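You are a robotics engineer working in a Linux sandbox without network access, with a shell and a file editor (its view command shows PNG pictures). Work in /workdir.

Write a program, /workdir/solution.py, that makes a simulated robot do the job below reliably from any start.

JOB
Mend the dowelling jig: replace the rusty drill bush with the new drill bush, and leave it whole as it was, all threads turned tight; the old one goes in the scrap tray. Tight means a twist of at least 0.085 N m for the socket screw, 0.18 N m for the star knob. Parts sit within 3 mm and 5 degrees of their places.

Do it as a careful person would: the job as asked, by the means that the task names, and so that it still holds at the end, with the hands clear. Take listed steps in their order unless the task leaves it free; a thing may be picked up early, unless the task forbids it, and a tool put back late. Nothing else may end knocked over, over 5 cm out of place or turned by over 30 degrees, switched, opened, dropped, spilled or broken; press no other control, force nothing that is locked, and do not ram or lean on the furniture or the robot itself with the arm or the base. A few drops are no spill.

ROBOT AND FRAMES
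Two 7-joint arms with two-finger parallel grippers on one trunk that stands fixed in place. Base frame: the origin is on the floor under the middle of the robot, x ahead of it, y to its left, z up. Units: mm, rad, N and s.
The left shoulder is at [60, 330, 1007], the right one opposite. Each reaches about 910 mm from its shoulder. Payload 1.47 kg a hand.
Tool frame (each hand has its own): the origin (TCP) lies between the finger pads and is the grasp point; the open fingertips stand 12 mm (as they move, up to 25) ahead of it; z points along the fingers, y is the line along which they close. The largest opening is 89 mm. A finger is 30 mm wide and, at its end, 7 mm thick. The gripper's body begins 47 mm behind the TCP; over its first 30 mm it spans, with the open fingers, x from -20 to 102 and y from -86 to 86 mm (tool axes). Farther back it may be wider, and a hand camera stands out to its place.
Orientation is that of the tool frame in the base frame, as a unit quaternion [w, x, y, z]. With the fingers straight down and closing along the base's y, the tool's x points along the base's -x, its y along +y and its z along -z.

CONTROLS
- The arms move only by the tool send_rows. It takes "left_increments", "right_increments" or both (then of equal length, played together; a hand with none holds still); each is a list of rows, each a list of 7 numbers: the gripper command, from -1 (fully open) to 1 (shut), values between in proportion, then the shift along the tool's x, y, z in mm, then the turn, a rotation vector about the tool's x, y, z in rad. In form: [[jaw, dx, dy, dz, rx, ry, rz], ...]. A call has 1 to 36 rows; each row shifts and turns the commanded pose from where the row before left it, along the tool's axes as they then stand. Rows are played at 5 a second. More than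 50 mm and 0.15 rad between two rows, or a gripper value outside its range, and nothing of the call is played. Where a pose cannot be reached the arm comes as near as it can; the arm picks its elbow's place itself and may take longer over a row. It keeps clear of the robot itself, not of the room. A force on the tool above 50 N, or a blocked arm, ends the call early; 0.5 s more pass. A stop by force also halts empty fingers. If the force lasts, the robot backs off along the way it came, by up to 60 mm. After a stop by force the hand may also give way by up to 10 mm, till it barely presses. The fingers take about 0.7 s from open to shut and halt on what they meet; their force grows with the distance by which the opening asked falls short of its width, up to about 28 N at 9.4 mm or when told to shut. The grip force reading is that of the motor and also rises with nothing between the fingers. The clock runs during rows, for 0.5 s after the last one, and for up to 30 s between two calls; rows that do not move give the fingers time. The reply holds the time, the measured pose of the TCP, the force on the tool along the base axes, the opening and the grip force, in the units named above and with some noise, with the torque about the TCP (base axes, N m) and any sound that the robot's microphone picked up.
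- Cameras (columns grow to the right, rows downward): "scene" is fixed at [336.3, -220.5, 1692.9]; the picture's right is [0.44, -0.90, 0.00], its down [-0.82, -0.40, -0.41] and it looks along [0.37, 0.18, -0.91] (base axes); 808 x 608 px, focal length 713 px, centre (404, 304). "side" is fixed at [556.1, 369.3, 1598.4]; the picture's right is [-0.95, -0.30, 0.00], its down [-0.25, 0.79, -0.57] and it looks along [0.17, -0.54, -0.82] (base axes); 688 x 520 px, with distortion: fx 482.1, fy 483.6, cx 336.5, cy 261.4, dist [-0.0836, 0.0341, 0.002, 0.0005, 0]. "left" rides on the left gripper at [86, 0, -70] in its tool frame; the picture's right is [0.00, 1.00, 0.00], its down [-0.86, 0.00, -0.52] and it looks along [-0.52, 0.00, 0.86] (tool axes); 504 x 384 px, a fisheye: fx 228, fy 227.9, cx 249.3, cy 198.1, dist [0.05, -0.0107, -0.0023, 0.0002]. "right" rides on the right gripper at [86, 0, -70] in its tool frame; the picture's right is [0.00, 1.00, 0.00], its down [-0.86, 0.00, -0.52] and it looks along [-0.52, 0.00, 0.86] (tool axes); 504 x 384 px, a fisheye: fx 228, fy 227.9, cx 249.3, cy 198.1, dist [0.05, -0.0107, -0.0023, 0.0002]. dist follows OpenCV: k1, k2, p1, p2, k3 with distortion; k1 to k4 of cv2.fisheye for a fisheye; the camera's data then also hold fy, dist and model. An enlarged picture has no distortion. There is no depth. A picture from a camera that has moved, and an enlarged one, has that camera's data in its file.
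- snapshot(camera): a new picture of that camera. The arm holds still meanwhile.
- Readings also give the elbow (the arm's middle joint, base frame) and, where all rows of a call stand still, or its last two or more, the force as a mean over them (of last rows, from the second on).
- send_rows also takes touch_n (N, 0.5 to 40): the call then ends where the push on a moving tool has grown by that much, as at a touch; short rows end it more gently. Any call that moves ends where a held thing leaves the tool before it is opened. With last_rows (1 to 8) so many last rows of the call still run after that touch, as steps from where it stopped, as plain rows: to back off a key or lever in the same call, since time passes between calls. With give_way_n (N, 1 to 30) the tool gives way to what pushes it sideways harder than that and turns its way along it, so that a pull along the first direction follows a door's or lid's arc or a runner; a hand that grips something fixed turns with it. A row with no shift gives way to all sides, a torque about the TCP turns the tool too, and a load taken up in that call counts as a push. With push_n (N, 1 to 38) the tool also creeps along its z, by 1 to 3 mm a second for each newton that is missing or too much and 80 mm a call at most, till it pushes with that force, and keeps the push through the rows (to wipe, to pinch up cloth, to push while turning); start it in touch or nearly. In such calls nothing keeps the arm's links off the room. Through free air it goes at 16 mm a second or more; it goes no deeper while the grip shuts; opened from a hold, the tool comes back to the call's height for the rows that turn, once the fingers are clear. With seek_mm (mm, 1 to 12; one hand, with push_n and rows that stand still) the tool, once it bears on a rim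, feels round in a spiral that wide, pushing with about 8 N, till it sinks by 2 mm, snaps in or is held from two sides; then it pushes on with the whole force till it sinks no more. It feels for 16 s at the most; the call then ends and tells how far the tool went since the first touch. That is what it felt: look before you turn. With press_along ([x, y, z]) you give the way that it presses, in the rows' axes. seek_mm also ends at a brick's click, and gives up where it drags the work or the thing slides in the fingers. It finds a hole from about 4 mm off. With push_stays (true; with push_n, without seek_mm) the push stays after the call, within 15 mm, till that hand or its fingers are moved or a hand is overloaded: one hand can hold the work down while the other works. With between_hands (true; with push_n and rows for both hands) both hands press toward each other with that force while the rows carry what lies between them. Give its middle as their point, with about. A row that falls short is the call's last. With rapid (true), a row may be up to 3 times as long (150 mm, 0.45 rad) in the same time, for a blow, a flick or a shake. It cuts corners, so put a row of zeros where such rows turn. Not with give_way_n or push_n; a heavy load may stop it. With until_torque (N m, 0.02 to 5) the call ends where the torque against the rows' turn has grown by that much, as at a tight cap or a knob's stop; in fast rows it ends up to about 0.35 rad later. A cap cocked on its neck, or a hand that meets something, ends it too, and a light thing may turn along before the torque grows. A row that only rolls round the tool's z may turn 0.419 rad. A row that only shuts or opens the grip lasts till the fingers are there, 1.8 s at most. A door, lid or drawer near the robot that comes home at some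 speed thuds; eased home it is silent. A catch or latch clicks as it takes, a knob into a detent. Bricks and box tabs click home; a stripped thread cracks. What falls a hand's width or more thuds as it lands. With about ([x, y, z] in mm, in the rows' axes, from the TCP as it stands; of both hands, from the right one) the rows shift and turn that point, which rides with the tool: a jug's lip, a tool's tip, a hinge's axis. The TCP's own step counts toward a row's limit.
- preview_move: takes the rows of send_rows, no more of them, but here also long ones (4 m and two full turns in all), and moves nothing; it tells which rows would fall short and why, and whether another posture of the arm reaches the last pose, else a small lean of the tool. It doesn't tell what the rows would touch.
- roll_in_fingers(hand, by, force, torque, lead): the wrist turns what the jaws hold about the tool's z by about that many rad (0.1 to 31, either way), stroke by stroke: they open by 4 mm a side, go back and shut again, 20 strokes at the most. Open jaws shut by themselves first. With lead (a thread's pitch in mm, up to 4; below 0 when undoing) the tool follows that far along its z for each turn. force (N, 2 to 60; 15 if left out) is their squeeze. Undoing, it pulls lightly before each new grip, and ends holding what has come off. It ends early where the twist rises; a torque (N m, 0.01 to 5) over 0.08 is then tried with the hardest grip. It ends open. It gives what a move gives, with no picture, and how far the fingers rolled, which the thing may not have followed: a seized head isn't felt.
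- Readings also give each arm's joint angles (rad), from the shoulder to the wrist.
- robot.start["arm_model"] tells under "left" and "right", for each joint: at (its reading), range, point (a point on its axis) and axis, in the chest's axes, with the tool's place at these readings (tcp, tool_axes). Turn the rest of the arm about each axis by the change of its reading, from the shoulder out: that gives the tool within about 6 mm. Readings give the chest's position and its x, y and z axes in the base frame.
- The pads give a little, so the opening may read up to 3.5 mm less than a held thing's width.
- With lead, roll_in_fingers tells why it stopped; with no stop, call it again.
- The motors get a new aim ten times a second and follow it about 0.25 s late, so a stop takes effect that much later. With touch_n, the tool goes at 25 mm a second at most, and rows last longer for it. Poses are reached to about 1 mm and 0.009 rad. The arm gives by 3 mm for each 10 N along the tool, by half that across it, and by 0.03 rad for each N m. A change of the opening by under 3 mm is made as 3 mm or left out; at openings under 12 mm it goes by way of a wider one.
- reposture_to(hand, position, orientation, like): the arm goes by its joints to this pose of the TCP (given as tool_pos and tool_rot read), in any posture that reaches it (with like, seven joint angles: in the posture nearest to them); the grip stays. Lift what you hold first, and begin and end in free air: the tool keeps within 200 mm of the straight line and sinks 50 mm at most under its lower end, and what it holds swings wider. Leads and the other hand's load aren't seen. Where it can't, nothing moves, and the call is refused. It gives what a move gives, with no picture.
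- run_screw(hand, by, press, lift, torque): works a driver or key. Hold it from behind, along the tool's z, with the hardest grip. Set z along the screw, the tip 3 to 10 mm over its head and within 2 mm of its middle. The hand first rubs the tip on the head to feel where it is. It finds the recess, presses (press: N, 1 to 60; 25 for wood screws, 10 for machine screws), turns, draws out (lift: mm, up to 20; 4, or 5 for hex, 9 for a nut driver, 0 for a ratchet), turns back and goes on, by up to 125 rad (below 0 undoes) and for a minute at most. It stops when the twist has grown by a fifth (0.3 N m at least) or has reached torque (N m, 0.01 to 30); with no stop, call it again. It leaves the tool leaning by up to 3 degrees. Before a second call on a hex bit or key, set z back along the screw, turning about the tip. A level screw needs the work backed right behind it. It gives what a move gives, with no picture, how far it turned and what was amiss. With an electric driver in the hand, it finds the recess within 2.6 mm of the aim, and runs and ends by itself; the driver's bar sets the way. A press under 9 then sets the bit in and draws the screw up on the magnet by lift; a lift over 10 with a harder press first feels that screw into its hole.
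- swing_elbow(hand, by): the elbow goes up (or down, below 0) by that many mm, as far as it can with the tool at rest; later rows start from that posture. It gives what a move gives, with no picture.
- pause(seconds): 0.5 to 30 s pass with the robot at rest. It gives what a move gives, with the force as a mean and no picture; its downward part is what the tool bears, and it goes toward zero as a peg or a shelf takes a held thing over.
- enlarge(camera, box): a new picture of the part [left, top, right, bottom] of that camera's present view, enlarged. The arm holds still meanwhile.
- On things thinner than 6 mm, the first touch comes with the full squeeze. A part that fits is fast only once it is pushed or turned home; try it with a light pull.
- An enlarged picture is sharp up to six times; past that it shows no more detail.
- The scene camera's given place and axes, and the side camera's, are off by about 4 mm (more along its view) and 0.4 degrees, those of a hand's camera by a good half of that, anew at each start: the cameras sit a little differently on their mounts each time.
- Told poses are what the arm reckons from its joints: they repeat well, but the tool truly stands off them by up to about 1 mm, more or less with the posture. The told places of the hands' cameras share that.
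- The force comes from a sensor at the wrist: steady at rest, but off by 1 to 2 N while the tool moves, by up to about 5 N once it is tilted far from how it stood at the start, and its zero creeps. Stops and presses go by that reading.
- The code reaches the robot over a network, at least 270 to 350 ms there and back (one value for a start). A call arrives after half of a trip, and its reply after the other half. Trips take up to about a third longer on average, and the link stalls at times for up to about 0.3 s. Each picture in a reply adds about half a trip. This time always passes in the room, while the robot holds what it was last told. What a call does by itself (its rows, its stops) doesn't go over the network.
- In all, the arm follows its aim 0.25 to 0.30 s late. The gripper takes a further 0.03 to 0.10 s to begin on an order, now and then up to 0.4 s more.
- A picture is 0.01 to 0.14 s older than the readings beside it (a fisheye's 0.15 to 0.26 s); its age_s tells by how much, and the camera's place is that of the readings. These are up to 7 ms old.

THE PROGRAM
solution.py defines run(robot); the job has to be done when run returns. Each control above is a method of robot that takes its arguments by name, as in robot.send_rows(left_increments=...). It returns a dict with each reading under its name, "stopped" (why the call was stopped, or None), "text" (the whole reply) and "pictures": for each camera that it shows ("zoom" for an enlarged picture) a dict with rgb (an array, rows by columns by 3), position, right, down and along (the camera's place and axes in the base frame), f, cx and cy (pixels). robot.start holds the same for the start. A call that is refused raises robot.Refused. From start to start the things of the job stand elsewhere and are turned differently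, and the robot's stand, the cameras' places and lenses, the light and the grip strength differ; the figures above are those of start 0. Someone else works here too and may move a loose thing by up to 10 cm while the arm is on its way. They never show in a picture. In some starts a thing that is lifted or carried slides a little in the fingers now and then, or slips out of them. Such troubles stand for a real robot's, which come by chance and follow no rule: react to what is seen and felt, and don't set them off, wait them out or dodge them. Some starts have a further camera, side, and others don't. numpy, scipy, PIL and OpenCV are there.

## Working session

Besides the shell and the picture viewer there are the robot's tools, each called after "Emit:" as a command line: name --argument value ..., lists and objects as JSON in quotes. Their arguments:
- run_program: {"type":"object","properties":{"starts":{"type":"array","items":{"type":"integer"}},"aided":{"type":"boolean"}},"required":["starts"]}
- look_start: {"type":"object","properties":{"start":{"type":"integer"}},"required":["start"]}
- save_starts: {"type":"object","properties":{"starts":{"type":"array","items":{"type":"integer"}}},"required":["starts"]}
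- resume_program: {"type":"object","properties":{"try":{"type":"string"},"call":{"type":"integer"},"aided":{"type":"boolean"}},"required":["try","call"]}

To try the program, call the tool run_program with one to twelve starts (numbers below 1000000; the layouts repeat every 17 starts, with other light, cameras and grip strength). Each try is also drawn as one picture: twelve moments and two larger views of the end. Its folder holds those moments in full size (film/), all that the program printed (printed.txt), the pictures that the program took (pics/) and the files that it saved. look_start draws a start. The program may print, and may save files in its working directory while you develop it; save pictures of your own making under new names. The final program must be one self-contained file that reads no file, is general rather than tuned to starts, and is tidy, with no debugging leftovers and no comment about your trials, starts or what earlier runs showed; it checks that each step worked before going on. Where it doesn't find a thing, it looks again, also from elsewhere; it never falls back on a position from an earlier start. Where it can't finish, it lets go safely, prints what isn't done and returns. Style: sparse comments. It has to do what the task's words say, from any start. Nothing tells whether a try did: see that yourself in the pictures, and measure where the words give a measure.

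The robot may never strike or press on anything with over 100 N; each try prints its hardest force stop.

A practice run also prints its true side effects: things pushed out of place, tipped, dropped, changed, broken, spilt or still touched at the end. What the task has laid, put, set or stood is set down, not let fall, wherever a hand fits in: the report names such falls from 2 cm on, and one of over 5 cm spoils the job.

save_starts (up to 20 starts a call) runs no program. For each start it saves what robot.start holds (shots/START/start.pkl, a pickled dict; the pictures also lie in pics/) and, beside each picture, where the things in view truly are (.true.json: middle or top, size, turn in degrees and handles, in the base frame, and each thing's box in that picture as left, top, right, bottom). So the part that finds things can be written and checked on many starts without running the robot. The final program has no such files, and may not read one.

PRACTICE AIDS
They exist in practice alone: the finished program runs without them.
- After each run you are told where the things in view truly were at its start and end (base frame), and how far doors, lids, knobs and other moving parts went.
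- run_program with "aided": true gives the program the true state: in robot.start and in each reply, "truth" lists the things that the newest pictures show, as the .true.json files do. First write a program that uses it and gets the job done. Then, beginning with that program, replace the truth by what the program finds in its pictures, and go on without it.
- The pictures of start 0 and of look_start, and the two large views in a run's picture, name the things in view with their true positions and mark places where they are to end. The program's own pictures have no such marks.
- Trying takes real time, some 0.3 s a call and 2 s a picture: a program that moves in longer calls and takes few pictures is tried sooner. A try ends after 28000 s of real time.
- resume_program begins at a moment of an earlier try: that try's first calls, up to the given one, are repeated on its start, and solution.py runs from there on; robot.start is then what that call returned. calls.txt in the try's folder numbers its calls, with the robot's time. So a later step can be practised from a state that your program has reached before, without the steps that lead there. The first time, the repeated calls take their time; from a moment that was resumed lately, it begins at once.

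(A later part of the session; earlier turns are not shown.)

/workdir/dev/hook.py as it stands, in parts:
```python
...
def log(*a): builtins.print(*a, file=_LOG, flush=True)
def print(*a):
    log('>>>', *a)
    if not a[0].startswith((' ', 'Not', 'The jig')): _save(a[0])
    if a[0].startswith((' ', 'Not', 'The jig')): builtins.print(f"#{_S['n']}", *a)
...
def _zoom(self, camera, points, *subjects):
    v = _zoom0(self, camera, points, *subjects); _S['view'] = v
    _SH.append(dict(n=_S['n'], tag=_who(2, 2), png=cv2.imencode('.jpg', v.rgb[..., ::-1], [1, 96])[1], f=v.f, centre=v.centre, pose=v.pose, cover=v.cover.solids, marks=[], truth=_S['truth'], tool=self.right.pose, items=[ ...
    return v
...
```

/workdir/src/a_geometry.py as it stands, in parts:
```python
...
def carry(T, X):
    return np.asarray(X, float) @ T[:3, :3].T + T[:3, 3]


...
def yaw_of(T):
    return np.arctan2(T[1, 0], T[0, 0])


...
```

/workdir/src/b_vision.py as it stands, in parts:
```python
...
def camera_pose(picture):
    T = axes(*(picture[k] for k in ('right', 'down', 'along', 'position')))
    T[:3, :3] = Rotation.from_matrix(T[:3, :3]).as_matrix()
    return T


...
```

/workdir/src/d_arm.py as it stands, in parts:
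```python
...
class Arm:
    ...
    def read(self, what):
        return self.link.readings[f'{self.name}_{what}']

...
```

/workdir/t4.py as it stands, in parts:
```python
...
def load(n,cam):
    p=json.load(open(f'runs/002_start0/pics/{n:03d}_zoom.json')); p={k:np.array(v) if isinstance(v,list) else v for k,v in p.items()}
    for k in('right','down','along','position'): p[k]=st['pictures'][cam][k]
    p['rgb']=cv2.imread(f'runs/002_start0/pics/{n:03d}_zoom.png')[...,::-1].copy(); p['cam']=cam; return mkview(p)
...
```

```bash
cd /workdir && cat dev/x_key.py; cat t7.py; cat build.sh; cat dev/tw2.py; ls dev; cat lg.sh; cat res.py
```

```text
def TWEAK(J):
    def work():
        a=J.right; key=J.key
        for s in (J.unfold,J.align,J.level): s()
        print('key')
        J.take(key, lambda: J.plan(key, [(0, key.pose)], [a]))
        log('vision tip',key.offset[:3,3],'hole tip',carry(inv(a.pose),carry(J.block.pose,(0,0,5))))
        tip=carry(inv(a.pose),carry(J.block.pose,(0,0,5)))
        J.draw_out(a)
        def pic(tag,more=()):
            P=carry(a.pose,grid((-8,8),(-8,8),(72,114)))
            J.zoom(a,np.vstack([P,*more]),key); _SH[-1]['tag']=tag; log('  pic',len(_SH)-1,tag)
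        pic('over hole')
        a.move(frame(a.pose[:3,:3]@(8,10,0))@a.pose); pic('over block')
        J.zoom(a,carry(a.pose,grid((-42,42),(-12,12),(-8,114))),key)
        key.offset=frame(tip-key.offset[:3,3]*1)@key.offset
        sc=J.screws[1]
        def tool(p,roll): 
            T=a.posed(p+108*UP,roll); return frame(p-carry(T,tip))@T
        head=carry(sc.pose,(0,0,26))
        J.go(a,frame((0,0,0))@tool(head+17*UP,-1.0)@frame((-25,0,0))); J.see(a,J.body); J.refine(a,sc)
        head=carry(sc.pose,(0,0,26)); log('head',head)
        a.move(tool(head+8*UP,-1.0)@frame((-8,0,0))); pic('short of head',[head[None]]); J.refine(a,sc); 
        a.move(tool(head+8*UP,-1.0)@frame((12,0,0))); pic('past head',[head[None]])
        a.move(tool(head+8*UP,-1.0)@frame((0,12,0))); pic('beside head',[head[None]]); J.refine(a,sc)
        a.move(tool(head+3*UP,-1.0)); pic('over head')
        def rep(tag):
            d=carry(a.pose,tip)-head; R=a.pose[:3,:3]
            log(f'   = {tag} tip(tool xy) {(R.T@d)[:2].round(2)} z {d[2]:.2f} F {(R.T@(a.force-F0)).round(1)} Tz {a.torque} r {a.turn:.2f}')
        first=True
        for off in [(0,0),(.8,0),(-.8,0),(0,.8),(0,-.8),(1.6,0),(-1.6,0),(0,1.6),(0,-1.6),(1.2,1.2),(-1.2,1.2),(1.2,-1.2),(-1.2,-1.2),(2.4,0),(-2.4,0),(0,2.4),(0,-2.4),(0,0)]:
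            G=tool(head+2.5*UP,-1.0)@frame((*off,0))
            a.move(G); a.settle(G,tip,0.5); a.send(a.rest_rows(2)); F0=a.force
            log('--- off',off); rep('hover')
            a.send(a.shift_rows(-7*UP,7),touch_n=2); rep('touch')
            a.send(a.rest_rows(5),push_n=5); rep('push')
            if (carry(a.pose,tip)-head)[2]>-2.5:
                a.send(a.roll_rows(1.15,tip,most=0.1),push_n=5,until_torque=0.04); rep('roll')
            if (carry(a.pose,tip)-head)[2]<-2.5 and first:
                first=False; pic('in')
                for d in [0.03]*5+[-0.03]*12+[0.03]*4:
                    if d>0 and a.torque>0.06 or d<0 and a.torque<-0.05: continue
                    a.send(a.roll_rows(d,tip)); rep('step')
            else:
                a.send(a.roll_rows(-0.06,tip)); rep('back')
            for k in range(4):
                way=head[2]+3-carry(a.pose,tip)[2]
                if way<1.5: break
                st=a.send(a.shift_rows(way*UP,int(way)+1),touch_n=6); rep('lift '+str(bool(st)))
                if st: a.send(a.roll_rows(-0.03*np.sign(a.torque),tip))
        pic('end'); J.go(a,tool(head+17*UP,-1.0)@frame((-25,0,0))); J.see(a,J.body); J.refine(a,sc); log('head',carry(sc.pose,(0,0,26)))
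    J.work=work
exec(open('vv.py').read())
def tip_shape():
    shape, turns = Shape(2.0), np.arange(7) * PI / 3 + PI / 6
    corners = 2.89 * np.column_stack([np.cos(turns), np.sin(turns), 0 * turns])
    for corner in corners[1:]:
        shape.line(corner, corner + 26 * UP)
    shape.step = 0.3
    for a, b in zip(corners, corners[1:]):
        shape.line(a, b)
    return shape.solid(np.vstack([corners, corners + 40 * UP]))
TIP=tip_shape(); out=[]
for run,z,I in (('021_start0',105.84,(10,11,15,17,18,20,22)),('021_start2',107.17,(10,11,15,17,18,20,22)),('021_start9',106.84,(10,11,15,17,18,20,22))):
    for i in I:
        v,p=shot(run,i); tool=p['tool']; T=tool@frame((0,0,z),roll=PI); t=time.time()
        f=v.sweep(TIP,[T],9,0.4); T=fit([v],TIP,f[0][1],SHIFT,0.8)
        print(run,i,p['tag'][:12],'merit %.2f score %.2f'%(f[0][0],v.score(TIP,T)),carry(inv(tool),T[:3,3]),'%.2fs'%(time.time()-t))
        if i in(10,15,17,20): out.append((v,TIP,T,f'{run} {i}'))
show(out,4,400)
#!/bin/bash
# build.sh [dev [tweakfile]]
cd /workdir
cat src/[a-g]_*.py > solution.py
if [ "$1" = dev ]; then cat dev/hook.py >> solution.py; [ -n "$2" ] && cat "$2" >> solution.py; fi
python3 -m py_compile solution.py && wc -l solution.py
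def TWEAK(J):
    a = J.attempt
    J.attempt = lambda step, tries, *m: a(step, min(tries, 3), *m)
base0.py
base1.py
e1.py
e2.py
e3.py
e4.py
e5.py
e6.py
e7.py
e8.py
hook.py
tw2.py
tw3.py
x_key.py
#!/bin/bash
# lg.sh run from to
awk -v a=$2 -v b=${3:-9999} '/^#/{n=substr($1,2)+0} n>=a&&n<=b' runs/$1/log.txt | sed -e 's/<work<run//; s/<work//; s/(right hand): the force on the tool changed.*/TOUCH/; s/(left hand): the force on the tool changed.*/TOUCH/; s/stopped in row/row/; s/_zoom<//; s/true yaw/ty/; s/  */ /g' | cut -c1-${W:-170}
# res.py RUN "step words" [tweak]  -> builds a resume solution
import sys,pickle,zlib,base64,os
S=pickle.load(open(f'runs/{sys.argv[1]}/states.pkl','rb')); name=[n for n in S if sys.argv[2] in n][0]
tw=open(sys.argv[3] if len(sys.argv)>3 else 'dev/tw2.py').read()
open('/tmp/res.py','w').write(f"STATE={base64.b64encode(zlib.compress(S[name]))!r}\nFIRST={name!r}\n"+tw)
os.system('./build.sh dev /tmp/res.py'); print(name,'call',pickle.loads(S[name])['n'])
```

```bash
cd /workdir && cat dev/hook.py; cat vv.py; cat ed.py; cat mock.py | head -220; ls runs | tail -30
```

```text
# ---- development hook
import builtins, pickle, sys, time, traceback
np.set_printoptions(precision=2, suppress=True, linewidth=200)
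_LOG = open('log.txt', 'w'); _SH = []; _S = {'n': 0, 'job': None, 'truth': [], 't0': time.process_time()}
def log(*a): builtins.print(*a, file=_LOG, flush=True)
def print(*a):
    log('>>>', *a)
    if not a[0].startswith((' ', 'Not', 'The jig')): _save(a[0])
    if a[0].startswith((' ', 'Not', 'The jig')): builtins.print(f"#{_S['n']}", *a)
def _who(k=2, n=4):
    f = sys._getframe(k); out = []
    while f and len(out) < n:
        if f.f_code.co_name not in ('send', 'follow', 'call', '_call', 'attempt', '<lambda>', 'w', 'enlarge', 'picture', 'zoom', '<genexpr>'): out.append(f.f_code.co_name)
        f = f.f_back
    return '<'.join(out)
_call0 = Link.call
def _call(self, control, **a):
    _S['n'] += 1
    r = _call0(self, control, **a)
    if 'truth' in r and r.get('pictures'): _S['truth'] = r['truth']
    n = 'left' if 'left_increments' in a or a.get('hand') == 'left' or a.get('camera') == 'left' else 'right'
    if control == 'enlarge':
        log(f"#{_S['n']} enlarge {a['camera']} {a['box']} {_who()}"); return r
    J = _S['job']; arm = getattr(J, n); T = arm.pose
    rows = a.get(n + '_increments', [])
    opt = {k: v for k, v in a.items() if k in ('touch_n', 'push_n', 'until_torque', 'seek_mm')}
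    log(f"#{_S['n']} {r['time_s']:.0f}s {n[0]} {_who()} x{len(rows)} {opt or ''} p{T[:3,3].round(1)} tilt{np.degrees(np.arccos(min(1,-T[2,2]))):.1f} r {arm.roll(T):.2f} w{arm.width} F{arm.force.round(1)} Tz{arm.torque} {(r['stopped'] or '')[:95]}")
    for l in r['text'].split('\n'):
        if 'sound' in l or 'hear' in l: log('   !!', l)
    return r
Link.call = _call
_NAMES = {'jig': 'dowelling jig body', 'hex key': 'tee handle hex key', 'new bush': 'drill bush', 'rusty bush': 'rusty drill bush'}
def _true(part, T):
    pts = carry(T, part.shape.skin); L = part.shape.skin; c = carry(T, (L.min(0) + L.max(0)) / 2)
    c_ = [t for t in _S['truth'] if _NAMES.get(part.name, part.name) in t['name']]
    if not c_: return f'c{c.round(1)} yaw {np.degrees(yaw_of(T)):.1f} tilt {np.degrees(tilt_of(T)):.1f}'
    t = min(c_, key=lambda t: norm(np.subtract(t.get('centre', t.get('top')), c)))
    return f"c{c.round(1)} yaw {np.degrees(yaw_of(T)):.1f} tilt {np.degrees(tilt_of(T)):.1f} | err {(c - t.get('centre', t.get('top'))).round(1)} true yaw {t.get('yaw')} tilt {t.get('tilt')}"
_zoom0 = Bench.zoom
def _zoom(self, camera, points, *subjects):
    v = _zoom0(self, camera, points, *subjects); _S['view'] = v
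    _SH.append(dict(n=_S['n'], tag=_who(2, 2), png=cv2.imencode('.jpg', v.rgb[..., ::-1], [1, 96])[1], f=v.f, centre=v.centre, pose=v.pose, cover=v.cover.solids, marks=[], truth=_S['truth'], tool=self.right.pose, items=[]))
    return v
Bench.zoom = _zoom
def _mark(job, part, T, fig=True):
    shape = job.figure(part) if fig else part.shape
    _SH[-1]['marks'].append(_S['view'].samples(shape, T)[1]); _SH[-1]['items'].append((part.name, T, shape.edges, shape.skin, shape.solids))
    return _S['view'].score(shape, T)
_match0 = Bench.match
def _match(self, view, part, T, *a, **k):
    r, F = _match0(self, view, part, T, *a, **k); _mark(self, part, F)
    log(f'     match[{len(_SH)-1}] {part.name} {r:.2f} moved {apart(T, F):.1f}', _true(part, F)); return r, F
Bench.match = _match
_scan0 = Bench.scan
def _scan(self, view, part, *a):
    t = time.process_time(); R = _scan0(self, view, part, *a)
    for r, F in R[:3]: log(f'     scan[{len(_SH)-1}] {part.name} {r:.2f}', _true(part, F), f'{time.process_time()-t:.1f}s')
    if R: _mark(self, part, R[0][1])
    return R
Bench.scan = _scan
_refine0 = Handler.refine
def _refine(self, arm, part, *a):
    T = part.pose; r = _refine0(self, arm, part, *a)
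    log(f'     refine[{len(_SH)-1}] {part.name} {r} {_mark(self, part, part.pose, False):.2f} moved {(part.pose-T)[:3,3].round(2)}', _true(part, part.pose)); return r
Handler.refine = _refine
_inspect0 = Handler.inspect
def _inspect(self, arm):
    part = arm.held; O = part.offset
    try: _inspect0(self, arm)
    finally: log(f'     inspect[{len(_SH)-1}] {part.name} {_mark(self, part, part.pose):.2f} off {part.offset[:3,3].round(2)} moved {(part.offset-O)[:3,3].round(2)} turn {np.degrees(rotvec(part.offset @ inv(O))).round(1)}', _true(part, part.pose))
Handler.inspect = _inspect
_plan0 = Handler.plan
def _plan(self, part, *a, **k):
    t = time.process_time(); p = _plan0(self, part, *a, **k)
    if p:
        T = part.pose @ p.grasp; G = p.goal @ p.grasp
        log(f'     plan {part.name} {p.arm.name} w{p.grip.width} at {T[:3,3].round(0)} slope {np.degrees(np.arccos(min(1,-T[2,2]))):.0f} roll {p.arm.roll(T):.2f} -> {G[:3,3].round(0)} slope {np.degrees(np.arccos(min(1,-G[2,2]))):.0f} roll {p.arm.roll(G):.2f} {time.process_time()-t:.1f}s')
    else: log(f'     plan {part.name} NONE {time.process_time()-t:.1f}s')
    return p
Handler.plan = _plan
_sight0 = Job.sight
def _sight(self, arm, part):
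    _sight0(self, arm, part); log('     mend', arm.name, arm.mend[:3, 3], np.degrees(rotvec(arm.mend)), _true(part, part.pose))
Job.sight = _sight
_STATES = {}
def _save(name):
    J = _S['job']; ix = lambda p: None if p is None else p.name if isinstance(p, Arm) else J.parts.index(p)
    st = J.link.robot.start
    start = {k: v for k, v in st.items() if k not in ('truth', 'text')}
    start['pictures'] = {c: dict(p, rgb=p['rgb'].shape) for c, p in st['pictures'].items()}
    _STATES[name] = pickle.dumps(dict(n=_S['n'], start=start, readings={k: v for k, v in J.link.readings.items() if k not in ('truth', 'text', 'pictures')},
        parts=[(p.name, ix(p.parent), p.offset, p.lost, p.seat and (ix(p.seat[0]), p.seat[1])) for p in J.parts],
        arms=[(a.sag, a.mend, a.jaw, ix(a.held), a.held and a.held.grips.index(a.held_grip), a.held_width) for a in (J.right, J.left)],
        fixed=J.fixed, old=ix(J.old), home=J.home, turned={ix(p): v for p, v in J.turned.items()},
        sets={k: [ix(p) for p in getattr(J, k)] for k in ('free', 'tight', 'seized')}))
def _load(robot):
    import base64, zlib
    s = pickle.loads(zlib.decompress(base64.b64decode(STATE)))
    for p in s['start']['pictures'].values(): p['rgb'] = np.zeros(p['rgb'], np.uint8)
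    class Proxy:
        start = s['start']
        def __getattr__(self, k): return getattr(robot, k)
    J = Job(Proxy()); J.link.readings = s['readings']; _S['n'] = s['n']
    at = lambda i: None if i is None else getattr(J, i) if isinstance(i, str) else J.parts[i]
    for p, (p.name, parent, p.offset, p.lost, seat) in zip(J.parts, s['parts']): p.parent, p.seat = at(parent), seat and [at(seat[0]), seat[1]]
    for a, (a.sag, a.mend, a.jaw, held, grip, a.held_width) in zip((J.right, J.left), s['arms']): a.held = at(held); a.held_grip = a.held and a.held.grips[grip]
    J.fixed, J.old, J.home, J.turned = s['fixed'], at(s['old']), s['home'], {at(i): v for i, v in s['turned'].items()}
    for k, v in s['sets'].items(): setattr(J, k, {at(i) for i in v})
    steps = J.steps(); names = [n for n, _ in steps]; J.steps = lambda: steps[names.index(FIRST):]
    return J
def run(robot):
    J = _S['job'] = _load(robot) if 'STATE' in globals() else Job(robot)
    try:
        if 'TWEAK' in globals(): TWEAK(J)
        J.work()
    except Exception:
        log(traceback.format_exc()); builtins.print(traceback.format_exc()[-600:])
    finally:
        log('sag', J.right.sag, 'cpu', time.process_time() - _S['t0'])
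        pickle.dump(_SH, open('shots.pkl', 'wb')); pickle.dump(_STATES, open('states.pkl', 'wb'))
import pickle,glob,sys,time
src=''.join(open(f).read() for f in sorted(glob.glob('/workdir/src/[a-g]_*.py')))
exec(compile(src,'src','exec'))
np.set_printoptions(precision=2, suppress=True, linewidth=200)
_C={}
def shot(run,i):
    if run not in _C: _C[run]=pickle.load(open(f'/workdir/runs/{run}/shots.pkl','rb'))
    p=_C[run][i]; cover=Shape(); cover.solids=p['cover']
    v=View(dict(rgb=np.ascontiguousarray(cv2.imdecode(p['png'],1)[...,::-1]),f=p['f'],cx=p['centre'][0],cy=p['centre'][1]),p['pose'],cover)
    return v,p
def item(p,k=-1):
    name,T,edges,skin,solids=p['items'][k]; s=Shape(); s.edges,s.skin,s.solids=edges,skin,solids
    return name,T,s
class R0:
    class Refused(Exception): pass
    def __init__(s,n): s.start=pickle.load(open(f'/workdir/shots/{n}/start.pkl','rb'))
def job(n,board):
    J=Job(R0(n)); J.board.pose=frame((*board,MAT))
    for part,at in J.fittings.items(): part.pose=J.board.pose@frame(at)
    J.body.pose=J.new.pose=J.board.pose; J.body.lost=J.new.lost=True
    return J
def show(items,cols=4,w=450):
    ims=[]
    for v,shape,T,txt in items:
        im=np.ascontiguousarray(v.rgb[...,::-1]); s=w/max(im.shape[:2]); im=cv2.resize(im,None,fx=s,fy=s,interpolation=cv2.INTER_AREA if s<1 else cv2.INTER_CUBIC)
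        if shape is not None:
            slack=0.35+v.project(T[:3,3])[1]
            pts,_,d,wt=v.offsets(shape,T,2*slack)
            for (u,vv),dd,ww in zip(v.project(pts)[0],d,wt):
                g=np.sqrt(ww)*(abs(dd)<slack); cv2.circle(im,(int((u+.5)*s*16),int((vv+.5)*s*16)),18,(0,int(255*g),int(255*(1-g))),-1,cv2.LINE_AA,4)
        c=np.zeros((w,w,3),np.uint8); c[:im.shape[0],:im.shape[1]]=im[:w,:w]; cv2.putText(c,txt,(4,16),0,.5,(0,0,255),1); ims.append(c)
    while len(ims)%cols: ims.append(np.zeros_like(ims[0]))
    cv2.imwrite('/workdir/m.png',np.vstack([np.hstack(ims[i:i+cols]) for i in range(0,len(ims),cols)]))
A,B,C,D,E,F,G=['src/'+x for x in('a_geometry.py','b_vision.py','c_world.py','d_arm.py','e_bench.py','f_hands.py','g_job.py')]
def sub(f,a,b,n=1):
    s=open(f).read(); assert s.count(a)>=1,(f,a); assert n==0 or s.count(a)==1,('many',f,a); open(f,'w').write(s.replace(a,b))
def cut(f,a,b,new):
    s=open(f).read(); i=s.index(a); j=s.index(b,i) if b else len(s); open(f,'w').write(s[:i]+new+s[j:])
import sys,os,json,pickle,copy
N=int(sys.argv[1]); src=open('/workdir/solution.py').read()
os.makedirs(f'/tmp/mock{N}',exist_ok=True); os.chdir(f'/tmp/mock{N}')
main,hook=src.split('# ---- development hook')
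exec(compile(main,'solution.py','exec'))
TR=[]
for c in('scene','side','left','right'):
    try: TR+=json.load(open(f'/workdir/shots/{N}/pics/000_{c}.true.json'))['things']
    except Exception: pass
g=lambda n:[t for t in TR if t['name']==n]
b=g('dowelling jig body')[0]; nb=[t for t in g('drill bush') if t['foot_top_z'][0]<755][0]; tray=g('scrap tray')[0]
def callers():
    f=sys._getframe(1); o=[]
    while f: o.append(f.f_code.co_name); f=f.f_back
    return o
class Mock:
    class Refused(Exception): pass
    def __init__(s):
        s.start=pickle.load(open(f'/workdir/shots/{N}/start.pkl','rb')); s.r={k:copy.deepcopy(v) for k,v in s.start.items() if k not in('pictures','truth')}
        s.T={}; s.shut=0; s.count=0; s.tq=0
        for n in('left','right'):
            T=frame(s.r[n+'_tool_pos']); T[:3,:3]=Rotation.from_quat(np.roll(s.r[n+'_tool_rot'],-1)).as_matrix(); s.T[n]=T
    def reply(s,n,stopped=None,dt=1):
        T=s.T[n]; arm=getattr(_S['job'],n); s.r['time_s']+=dt
        s.r[n+'_tool_pos']=T[:3,3].round(1).tolist(); s.r[n+'_tool_rot']=np.roll(Rotation.from_matrix(T[:3,:3]).as_quat(),1).tolist()
        q=list(s.r[n+'_joint angles']); q[6]=arm.side*arm.roll(T); s.r[n+'_joint angles']=q
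        s.r[n+'_torque']=[0,0,s.tq]
        return dict(s.r,stopped=stopped,text='',pictures={})
    def reposture_to(s,hand,position,orientation,like):
        T=frame(position); T[:3,:3]=Rotation.from_quat(np.roll(orientation,-1)).as_matrix(); s.T[hand]=T; return s.reply(hand,dt=4)
    def send_rows(s,**k):
        n='left' if 'left_increments' in k else 'right'; rows=np.array(k[n+'_increments']); who=callers(); stopped=None; arm=getattr(_S['job'],n)
        assert 1<=len(rows)<=36
        if ('turn' in who or 'fit_knob' in who and 'start_knob' not in who) and 'until_torque' in k:
            s.count+=1
            if s.count%3==0 or s.count>9: stopped='torque'; rows=rows[:max(1,len(rows)//3)]
        for r in rows:
            assert norm(r[1:4])<=50 and (norm(r[4:])<=0.15 or (norm(r[4:6])<1e-9 and abs(r[6])<=0.419)),r
            s.T[n]=s.T[n]@twist(r[1:4],r[4:],np.zeros(3))
            assert arm.spare(s.T[n])>-3,(who,arm.spare(s.T[n]))
            assert abs(arm.roll(s.T[n]))<3.0,(who,arm.roll(s.T[n]))
        s.r[n+'_gripper_width']=s.shut if rows[-1][0]>0.999 else round((1-rows[-1][0])*44.5,1)
        s.r[n+'_wrist_force']=[0,0,0]
        if 'touch_n' in k:
            up=7 if 'level' in who or 'put' in who else 3 if 'insert' in who else (6 if '__init__' in who else 2.3) if 'touch' in who else 0
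            if up and not {'draw_out','approach','travel','aim','drag'} & set(who): s.T[n]=raised(s.T[n],up); stopped='touch'
        if 'is_free' in who and ('fit_knob' in who or 'start_screws' in who): s.r[n+'_wrist_force']=[0,0,-5]
        s.tq=s.tq+0.05 if 'tighten' in who[:6] and 'turn' not in who and 'relax' not in who else 0
        return s.reply(n,stopped,len(rows)*.2+.85)
    def enlarge(s,camera,box):
        p=dict(s.start['pictures'][camera]); p['rgb']=np.zeros((50,50,3),np.uint8); s.r['time_s']+=.6
        return dict(s.r,stopped=None,text='',pictures={'zoom':p})
M=Mock()
_sh=Arm.shut
def shut(self,part,grip): M.shut=grip.width; _sh(self,part,grip)
Arm.shut=shut
View.score=lambda *a:0.9
View.sweep=lambda self,shape,poses,*a:[(1,frame((tray['top'][0]-85,tray['top'][1]+250,MAT)) if 'locate_board' in callers() else poses[0])]
def cs(self,shape,T,test): return float(norm(carry(inv(_S['job'].body.pose),T[:3,3])[:1])<5)
View.colour_share=cs
def fit(views,shape,T,*a,**k): return T
def calibrate(views,tools,shape,poses): return poses[0],np.eye(4)
def match(self,view,part,T,*a,**k):
    if part is self.new and part.lost: return 0.9,scan(self,view,part)[0][1]
    return 0.9,T
Bench.match=match
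def scan(self,view,part,*a):
    if part is self.body: return [(0.9,frame((*b['centre'][:2],MAT),np.radians(b['yaw'])))]
    if part is self.new: return [(0.9,part.resting(part.rests[1 if nb['tilt'] else 0],np.array(nb['centre'][:2]),np.radians(float(sys.argv[2]) if len(sys.argv)>2 else nb['yaw']),max(740,nb['foot_top_z'][0])))]
Bench.scan=scan
exec(compile(hook,'hook','exec'))
run(M); builtins.print(N,'sim time',M.r['time_s'],'calls',_S['n'])
010_start0
011_start0
011_start15
011_start9
013_start0
013_start13
013_start2
013_start8
014_start0
014_start13
014_start2
014_start8
015_start0
016_start0
016_start13
016_start2
016_start8
017_start8
018_start0
019_start0
019_start2
019_start5
019_start8
020_start0
020_start2
020_start5
020_start8
021_start0
021_start2
021_start9
```

```bash
cd /workdir && ls runs/020_start0 | head -20; ls runs/020_start0/pics | head; cat runs/020_start0/pics/$(ls runs/020_start0/pics | grep json | sed -n 8p); head -c 1500 runs/020_start0/calls.txt; W=200 ./lg.sh 020_start0 1 30
```

```text
calls.txt
film
film.png
log.txt
pics
printed.txt
shots.pkl
solution.py
states.pkl
000_left.json
000_left.png
000_right.json
000_right.png
000_scene.json
000_scene.png
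000_side.json
000_side.png
004_zoom.json
004_zoom.png
{"position": [722.7, -65.6, 964.3], "right": [0.3696, -0.9292, -0.0008], "down": [-0.7931, -0.3159, 0.5207], "along": [-0.4841, -0.1919, -0.8537], "f": 428.1, "cx": 241.7, "cy": 342.1, "age_s": 0.156}1 3.9 s reposture_to
2 7.7 s reposture_to
3 8.0 s enlarge
4 12.5 s enlarge
5 33.2 s send_rows
6 33.6 s enlarge
7 38.3 s send_rows
8 38.6 s enlarge
9 43.3 s send_rows
10 43.6 s enlarge
11 50.3 s send_rows
12 50.6 s enlarge
13 51.7 s enlarge
14 52.7 s enlarge
15 62.1 s send_rows
16 62.4 s enlarge
17 67.1 s send_rows
18 67.4 s enlarge
19 72.0 s send_rows
20 72.3 s enlarge
21 78.3 s send_rows
22 78.6 s enlarge
23 82.3 s enlarge
24 116.3 s send_rows
25 116.7 s enlarge
26 123.6 s send_rows
27 128.3 s send_rows
28 128.7 s enlarge
29 130.9 s send_rows
30 133.3 s send_rows
31 134.4 s send_rows
32 143.4 s send_rows
33 147.3 s send_rows
34 147.6 s enlarge
35 149.5 s send_rows
36 150.6 s send_rows
37 151.7 s send_rows
38 153.5 s send_rows
39 154.8 s send_rows
40 160.9 s send_rows
41 163.1 s send_rows
42 164.3 s send_rows
43 165.8 s send_rows
44 170.9 s send_rows
45 176.7 s send_rows
46 177.1 s enlarge
47 178.2 s enlarge
48 179.7 s send_rows
49 181.5 s send_rows
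50 183.2 s send_rows
51 184.4 s send_rows
52 187.9 s send_rows
53 192.8 s send_rows
54 193.8 s send_rows
55 195.1 s send_rows
56 198.7 s send_rows
57 203.2 s send_rows
58 204.2 s send_rows
59 205.5 s send_rows
60 209.2 s send_rows
61 213.6 s send_rows
62 215.1 s send_rows
63 218.7 s send_rows
64 223.2 s send_rows
65 224.4 s send_rows
66 228.1 s send_rows
67 232.6 s send_rows
68 233.8 s send_rows
69 237.4 s send_rows
70 239.1 s send_rows
71 240.2 s send_rows
72 244.6 s send_rows
73 246.1 s send_rows
74 249.7 s send_rows
75 251.4 s #1 4s l unfold<unfold x0 p[579.9 539.9 980. ] tilt0.3 r -0.00 w88.7 F[ 0.1 -0.2 -0.2] Tz0.0 
#2 8s r unfold<unfold x0 p[ 580.4 -540.5 979.8] tilt0.1 r 0.00 w88.7 F[-0.3 -0.4 0.1] Tz-0.01 
#3 enlarge scene [25, 0, 805, 608] locate_board<survey<unfold
#4 enlarge scene [190, 92, 686, 588] survey<unfold
 scan[1] jig 0.81 c[644.6 -98. 782.5] yaw -42.9 tilt 0.0 | err [7.6 8. 0.5] ty -43.0 tilt 0 15.0s
 scan[1] jig 0.42 c[ 666.5 -117.9 782.5] yaw -44.0 tilt 0.0 | err [ 29.5 -11.9 0.5] ty -43.0 tilt 0 15.0s
 scan[1] jig 0.33 c[533.4 -30.5 782.5] yaw 89.6 tilt 0.0 | err [-103.6 75.5 0.5] ty -43.0 tilt 0 15.0s
>>> measure the jig
#5 33s r travel<go<sight<_sight x23 p[643.3 -97.1 896.3] tilt0.3 r -2.10 w88.7 F[ 0.1 -0.5 -0.2] Tz0.0 
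#6 enlarge right [152, 55, 358, 261] sight<_sight<align
 match[2] jig 0.93 moved 9.9 c[ 635.5 -101.6 783.5] yaw -43.2 tilt 0.0 | err [-1.5 4.4 1.5] ty -43.0 tilt 0
#7 38s r travel<go<sight<_sight x16 p[644.5 -98.1 895. ] tilt0.2 r -0.00 w88.7 F[ 0.4 -0.2 -0.2] Tz-0.01 
#8 enlarge right [144, 54, 362, 272] sight<_sight<align
 match[3] jig 0.93 moved 10.1 c[ 639.1 -106.3 783.4] yaw -43.1 tilt 0.0 | err [ 2.1 -0.3 1.4] ty -43.0 tilt 0
#9 43s r travel<go<sight<_sight x16 p[644. -98.3 894.5] tilt0.3 r 2.10 w88.7 F[ 0.1 -0.3 -0.4] Tz0.0 
#10 enlarge right [136, 60, 347, 271] sight<_sight<align
 match[4] jig 0.95 moved 14.4 c[ 633.5 -107.1 783.9] yaw -43.1 tilt 0.0 | err [-3.5 -1.1 1.9] ty -43.0 tilt 0
 mend right [-2.32 -2.34 1.14] [-0.03 -0.06 0. ] c[ 636.1 -104.9 782.5] yaw -43.1 tilt 0.0 | err [-0.9 1.1 0.5] ty -43.0 tilt 0
#11 50s r travel<park<leave<align x23 p[ 581.1 -540.4 980. ] tilt0.3 r -0.00 w88.7 F[0.5 0. 0.1] Tz0.0 
#12 enlarge scene [321, 267, 524, 470] align
 match[5] jig 0.95 moved 10.8 c[644.6 -98.3 782.5] yaw -43.1 tilt 0.0 | err [7.6 7.7 0.5] ty -43.0 tilt 0
#13 enlarge side [309, 243, 433, 367] align
 match[6] jig 0.92 moved 4.9 c[ 633.4 -109.1 782.5] yaw -43.3 tilt 0.0 | err [-3.6 -3.1 0.5] ty -43.0 tilt 0
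#14 enlarge scene [25, 0, 805, 608] locate_board<align
>>> measure the left of the board
#15 62s l travel<go<sight<_sight x22 p[632.6 152. 896.6] tilt0.3 r -2.10 w88.7 F[ 0.2 0.1 -0.2] Tz0.01 
#16 enlarge left [183, 83, 327, 228] sight<_sight
 match[8] screw holder 0.95 moved 1.9 c[634.6 151.6 755.9] yaw 0.3 tilt 0.0
#17 67s l travel<go<sight<_sight x16 p[632.4 150.8 894.9] tilt0.2 r 0.00 w88.7 F[0.3 0. 0. ] Tz0.01 
#18 enlarge left [168, 81, 325, 238] sight<_sight
 match[9] screw holder 0.96 moved 5.5 c[632.4 151.2 751.6] yaw 0.3 tilt 0.0
#19 72s l travel<go<sight<_sight x16 p[633.3 151.5 895.4] tilt0.4 r 2.10 w88.7 F[ 0. 0.2 -0.1] Tz0.0 
#20 enlarge left [170, 80, 322, 233] sight<_sight
 match[10] screw holder 1.00 moved 5.8 c[635.7 151.7 751.8] yaw 0.4 tilt 0.0
 mend left [ 1.82 -0.16 -4.94] [-0.01 -0.01 0.01] c[634.4 150.5 757. ] yaw 0.3 tilt 0.0
>>> find the new bush
#21 78s l travel<park<leave<search x22 p[581.4 540.4 980.8] tilt0.2 r 0.00 w88.7 F[ 0.1 0. -0.2] Tz0.0 
#22 enlarge scene [25, 0, 805, 608] locate_board<follow_board<search
#23 enlarge scene [159, 109, 392, 342] search<find<find
 scan[12] new bush 0.83 c[661. 169.2 769. ] yaw -0.0 tilt 0.0 | err [-1. 2.2 0. ] ty -64.0 tilt 0 37.9s
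 scan[12] new bush 0.36 c[848.2 197.5 750.3] yaw 177.1 tilt 95.2 | err [186.2 30.5 -18.7] ty -64.0 tilt 0 37.9s
 scan[12] new bush 0.31 c[683.2 196.1 758.9] yaw -39.4 tilt 81.4 | err [ 21.2 29.1 -10.1] ty -64.0 tilt 0 37.9s
#24 116s l travel<go<confirm<search x15 p[661.5 169.3 897.5] tilt0.2 r -0.00 w88.7 F[ 0.2 0.4 -0.3] Tz-0.01 
#25 enlarge left [218, 137, 278, 198] confirm<search<find
 match[13] new bush 0.97 moved 1.8 c[660. 167.8 769. ] yaw 1.5 tilt 0.0 | err [-2. 0.8 0. ] ty -64.0 tilt 0
 match[13] new bush 0.97 moved 1.8 c[660. 167.8 769. ] yaw 1.5 tilt 0.0 | err [-2. 0.8 0. ] ty -64.0 tilt 0
 match[13] new bush 0.43 moved 8.7 c[657.5 178.4 758.9] yaw -22.9 tilt 81.4 | err [ -4.5 11.4 -10.1] ty -64.0 tilt 0
 match[13] new bush 0.49 moved 16.8 c[649.9 171.1 758.9] yaw 70.5 tilt 81.4 | err [-12.1 4.1 -10.1] ty -64.0 tilt 0
 match[13] new bush 0.52 moved 12.8 c[648.5 169.7 758.9] yaw 80.2 tilt 81.4 | err [-13.5 2.7 -10.1] ty -64.0 tilt 0
 match[13] new bush 0.49 moved 16.3 c[652.8 157.3 758.9] yaw 157.8 tilt 81.4 | err [ -9.2 -9.7 -10.1] ty -64.0 tilt 0
 match[13] new bush 0.50 moved 13.7 c[655.5 158.8 758.9] yaw 168.7 tilt 81.4 | err [ -6.5 -8.2 -10.1] ty -64.0 tilt 0
 match[13] new bush 0.46 moved 9.7 c[652.6 170.1 758.9] yaw -107.1 tilt 81.4 | err [ -9.4 3.1 -10.1] ty -64.0 tilt 0
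 match[13] new bush 0.47 moved 10.5 c[653. 171.2 758.9] yaw -110.4 tilt 81.4 | err [ -9. 4.2 -10.1] ty -64.0 tilt 0
 match[13] new bush 0.43 moved 17.2 c[656.9 178.6 758.9] yaw -22.7 tilt 81.4 | err [ -5.1 11.6 -10.1] ty -64.0 tilt 0
 match[13] new bush 0.47 moved 12.5 c[655.3 179.2 759.3] yaw 5.5 tilt 95.2 | err [-6.7 12.2 -9.7] ty -64.0 tilt 0
 match[13] new bush 0.48 moved 14.6 c[652.7 170.2 759.3] yaw 70.7 tilt 95.2 | err [-9.3 3.2 -9.7] ty -64.0 tilt 0
 match[13] new bush 0.47 moved 11.0 c[651.6 170.4 759.3] yaw 73.1 tilt 95.2 | err [-10.4 3.4 -9.7] ty -64.0 tilt 0
 match[13] new bush 0.53 moved 14.0 c[650.6 159.9 759.3] yaw 143.1 tilt 95.2 | err [-11.4 -7.1 -9.7] ty -64.0 tilt 0
 match[13] new bush 0.51 moved 18.6 c[651.8 159.9 759.3] yaw 157.5 tilt 95.2 | err [-10.2 -7.1 -9.7] ty -64.0 tilt 0
 match[13] new bush 0.53 moved 12.6 c[648.6 171.5 759.3] yaw -108.8 tilt 95.2 | err [-13.4 4.5 -9.7] ty -64.0 tilt 0
 match[13] new bush 0.49 moved 13.9 c[648.6 171.4 759.3] yaw -107.7 tilt 95.2 | err [-13.4 4.4 -9.7] ty -64.0 tilt 0
 match[13] new bush 0.44 moved 13.5 c[654.2 159.5 759.3] yaw -25.8 tilt 95.2 | err [-7.8 -7.5 -9.7] ty -64.0 tilt 0
 match[13] new bush 0.85 moved 1.8 c[660. 167.8 769. ] yaw -22.4 tilt 180.0 | err [-2. 0.8 0. ] ty -64.0 tilt 0
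>>> feel the height of the jig
#26 124s l travel<park<go<level x15 p[579.7 540.2 980.8] tilt0.3 r 0.00 w88.7 F[-0.1 -0.1 -0.1] Tz0.01 
#27 128s r travel<go<level x18 p[645.9 -92. 897.7] tilt0.2 r 0.00 w88.7 F[ 0.1 -0.5 0. ] Tz0.01 
#28 enlarge right [170, 85, 351, 266] measure<see<level
 match[14] jig 0.95 moved 0.4 c[ 636. -105.4 782.5] yaw -43.1 tilt 0.0 | err [-1. 0.6 0.5] ty -43.0 tilt 0
#29 131s r move<level x3 p[647.5 -94.1 864.3] tilt0.3 r -0.01 w13.6 F[ 0.2 -0.2 0. ] Tz0.0 
#30 133s r feel<level x11 {'touch_n': 2.5} p[647. -93.6 856.2] tilt0.3 r -0.00 w13.6 F[ 0.4 -0.4 0.5] Tz0.01 row 8 TOUCH
```

```bash
cd /workdir && cat > t8.py <<'E'
exec(open('vv.py').read())
import json,re
for run in ('020_start0','020_start2','020_start5','020_start8','021_start9'):
    S=pickle.load(open(f'runs/{run}/shots.pkl','rb')); byn={p['n']:p for p in S}
    w=json.load(open(f'runs/{run}/pics/000_right.json'))
    boxes=[(int(m[1]),m[2],eval(m[3])) for m in re.finditer(r'#(\d+) enlarge (\w+) (\[.*?\])',open(f'runs/{run}/log.txt').read())]
    files=sorted(glob.glob(f'runs/{run}/pics/*_zoom.json'))
    rows=[]
    for (n,cam,box),fn in zip(boxes,files):
        if cam!='right': continue
        j=json.load(open(fn)); tool=byn[n]['tool']
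        # the camera's own axis: the ray through the whole picture's centre is unknown in a turned zoom, so use the box centre
        u,v=(box[0]+box[2])/2,(box[1]+box[3])/2
        x,y=(u-w['cx'])/w['f'],(v-w['cy'])/w.get('fy',w['f']); r=np.hypot(x,y); t=r
        for _ in range(10): t=r/np.polyval([*w['dist'][3::-1],1],t*t)
        d=np.array([x/r*np.sin(t),y/r*np.sin(t),np.cos(t)])
        Z=camera_pose(j); a=np.arctan2(0.52,0.86)
        rows.append((n,tool,Z,d,j))
    print(run,'start cam in tool',np.array([w[k] for k in('right','down','along')]).round(4).tolist())
    for n,tool,Z,d,j in rows[:6]:
        print(n,'yaw %.2f'%yaw_of(tool),'along in tool',(tool[:3,:3].T@Z[:3,2]).round(4).tolist(),'right',(tool[:3,:3].T@Z[:3,0]).round(4).tolist(),'d',d.round(3).tolist(),j['cx'],j['cy'],'bias',Z[:3,3]-carry(tool,(86,0,-70)))
E
python3 t8.py
```

```text
020_start0 start cam in tool [[-0.0012, 1.0, -0.0005], [0.8562, 0.0013, 0.5167], [0.5167, 0.0002, -0.8562]]
6 yaw 2.48 along in tool [-0.5158, -0.0017, 0.8567] right [0.0004, 1.0, 0.0022] d [0.025, -0.175, 0.984] 235.7 359.1 bias [-1.23  1.07  0.35]
8 yaw 0.38 along in tool [-0.5194, 0.0015, 0.8545] right [0.0003, 1.0, -0.0016] d [0.016, -0.153, 0.988] 241.7 342.1 bias [-1.88  0.85 -0.56]
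10 yaw -1.72 along in tool [-0.5156, 0.0015, 0.8568] right [0.0028, 1.0, -0.0001] d [-0.034, -0.142, 0.989] 273.5 338.5 bias [-1.12  1.42  0.81]
28 yaw 0.38 along in tool [-0.5191, 0.0008, 0.8547] right [0.0011, 1.0, -0.0003] d [0.049, -0.099, 0.994] 217.3 320.5 bias [-1.5   0.56  0.3 ]
46 yaw -1.80 along in tool [-0.517, 0.0008, 0.856] right [0.0019, 1.0, 0.0001] d [0.025, -0.19, 0.982] 235.2 372.6 bias [-1.19  1.11  0.27]
47 yaw -1.80 along in tool [-0.5172, 0.001, 0.8558] right [0.002, 1.0, 0.0] d [0.001, 0.021, 1.0] 249.8 210.7 bias [-1.19  0.91  0.37]
020_start2 start cam in tool [[-0.0008, 1.0, 0.0002], [0.8558, 0.0006, 0.5173], [0.5173, 0.0006, -0.8558]]
6 yaw 2.29 along in tool [-0.5169, 0.0018, 0.856] right [-0.001, 1.0, -0.0027] d [-0.01, -0.192, 0.981] 258.2 365.9 bias [1.42 0.37 0.29]
8 yaw 0.20 along in tool [-0.5165, 0.0004, 0.8563] right [0.0018, 1.0, 0.0006] d [0.029, -0.168, 0.985] 233.0 354.7 bias [1.   0.95 0.44]
10 yaw -1.90 along in tool [-0.5162, 0.0008, 0.8565] right [0.0021, 1.0, 0.0004] d [-0.014, -0.132, 0.991] 260.7 329.7 bias [1.37 1.22 0.14]
28 yaw 0.21 along in tool [-0.5157, 0.0013, 0.8567] right [0.0012, 1.0, -0.0008] d [0.073, -0.123, 0.99] 198.9 339.8 bias [0.71 1.15 0.28]
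44 yaw -0.01 along in tool [-0.5179, 0.0006, 0.8554] right [0.0006, 1.0, -0.0004] d [-0.003, 0.221, 0.975] 258.2 -166.6 bias [0.73 0.87 0.62]
53 yaw -1.74 along in tool [-0.5156, 0.0001, 0.8568] right [0.0021, 1.0, 0.0011] d [0.025, -0.192, 0.981] 235.2 372.7 bias [1.38 1.44 0.84]
020_start5 start cam in tool [[-0.0003, 1.0, 0.0015], [0.8558, -0.0005, 0.5172], [0.5172, 0.0015, -0.8558]]
6 yaw 2.31 along in tool [-0.5168, 0.0006, 0.8561] right [-0.001, 1.0, -0.0013] d [0.079, -0.142, 0.987] 201.3 340.3 bias [1.74 0.84 0.36]
8 yaw 0.21 along in tool [-0.5172, 0.0001, 0.8558] right [0.0012, 1.0, 0.0006] d [0.023, -0.207, 0.978] 237.7 371.4 bias [1.43 0.49 0.26]
10 yaw -1.89 along in tool [-0.5184, 0.0031, 0.8551] right [0.0028, 1.0, -0.0019] d [-0.114, -0.157, 0.981] 325.9 351.9 bias [1.8  0.65 1.04]
28 yaw 1.52 along in tool [-0.5154, -0.0003, 0.857] right [-0.0015, 1.0, -0.0006] d [0.023, 0.046, 0.999] 234.6 217.6 bias [1.57 0.41 0.53]
35 yaw 1.52 along in tool [-0.5151, 0.0015, 0.8571] right [0.0003, 1.0, -0.0016] d [0.021, 0.061, 0.998] 236.1 205.9 bias [1.5  0.12 0.49]
37 yaw 0.21 along in tool [-0.5175, -0.0006, 0.8557] right [0.0009, 1.0, 0.0012] d [-0.006, -0.088, 0.996] 255.9 313.7 bias [1.34 0.56 1.02]
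020_start8 start cam in tool [[-0.0002, 1.0, -0.0017], [0.8559, 0.0011, 0.5172], [0.5172, -0.0013, -0.8559]]
6 yaw 2.68 along in tool [-0.5185, -0.0002, 0.8551] right [-0.0009, 1.0, -0.0003] d [0.117, -0.035, 0.993] 179.6 274.4 bias [ 1.66 -0.94  0.61]
8 yaw 0.58 along in tool [-0.5172, 0.0028, 0.8559] right [0.0015, 1.0, -0.0023] d [-0.014, -0.322, 0.947] 260.7 426.6 bias [ 1.07 -0.54  0.12]
10 yaw -1.52 along in tool [-0.5166, 0.0012, 0.8562] right [0.0023, 1.0, -0.0] d [-0.086, -0.112, 0.99] 310.6 327.4 bias [ 1.48 -0.22  0.58]
28 yaw 0.88 along in tool [-0.5168, 0.0022, 0.8561] right [0.0013, 1.0, -0.0018] d [0.063, -0.328, 0.943] 211.1 440.6 bias [ 0.92 -1.11  0.77]
35 yaw 1.07 along in tool [-0.5183, 0.002, 0.8552] right [0.0003, 1.0, -0.0021] d [0.042, -0.322, 0.946] 225.0 435.7 bias [ 1.09 -1.05  0.35]
37 yaw 0.46 along in tool [-0.5169, 0.0032, 0.856] right [0.0019, 1.0, -0.0025] d [-0.076, -0.129, 0.989] 307.8 346.1 bias [ 0.66 -0.85 -0.27]
021_start9 start cam in tool [[-0.0002, 1.0, 0.0007], [0.856, -0.0002, 0.517], [0.5171, 0.0008, -0.856]]
6 yaw 2.36 along in tool [-0.5162, -0.0006, 0.8565] right [-0.001, 1.0, 0.0001] d [0.02, -0.162, 0.987] 238.9 348.4 bias [-1.06 -1.46  0.67]
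8 yaw 0.26 along in tool [-0.518, 0.0025, 0.8554] right [0.002, 1.0, -0.0017] d [0.023, -0.142, 0.99] 237.6 337.1 bias [-1.27 -1.    0.41]
10 yaw -1.85 along in tool [-0.5168, 0.0025, 0.8561] right [0.0038, 1.0, -0.0006] d [-0.051, -0.173, 0.984] 285.5 359.8 bias [-0.7  -0.72  0.4 ]
16 yaw 0.24 along in tool [-0.5189, -0.0002, 0.8548] right [0.0025, 1.0, 0.0018] d [-0.023, -0.075, 0.997] 268.4 304.9 bias [-1.86 -1.24 -0.32]
21 yaw -1.58 along in tool [-0.5169, 0.0036, 0.856] right [0.0028, 1.0, -0.0024] d [0.001, 0.054, 0.999] 251.1 200.6 bias [-0.92 -0.4   0.32]
26 yaw -1.57 along in tool [-0.5174, 0.0017, 0.8557] right [0.0002, 1.0, -0.0018] d [0.001, -0.049, 0.999] 250.3 344.9 bias [-1.21 -0.31 -0.42]
```

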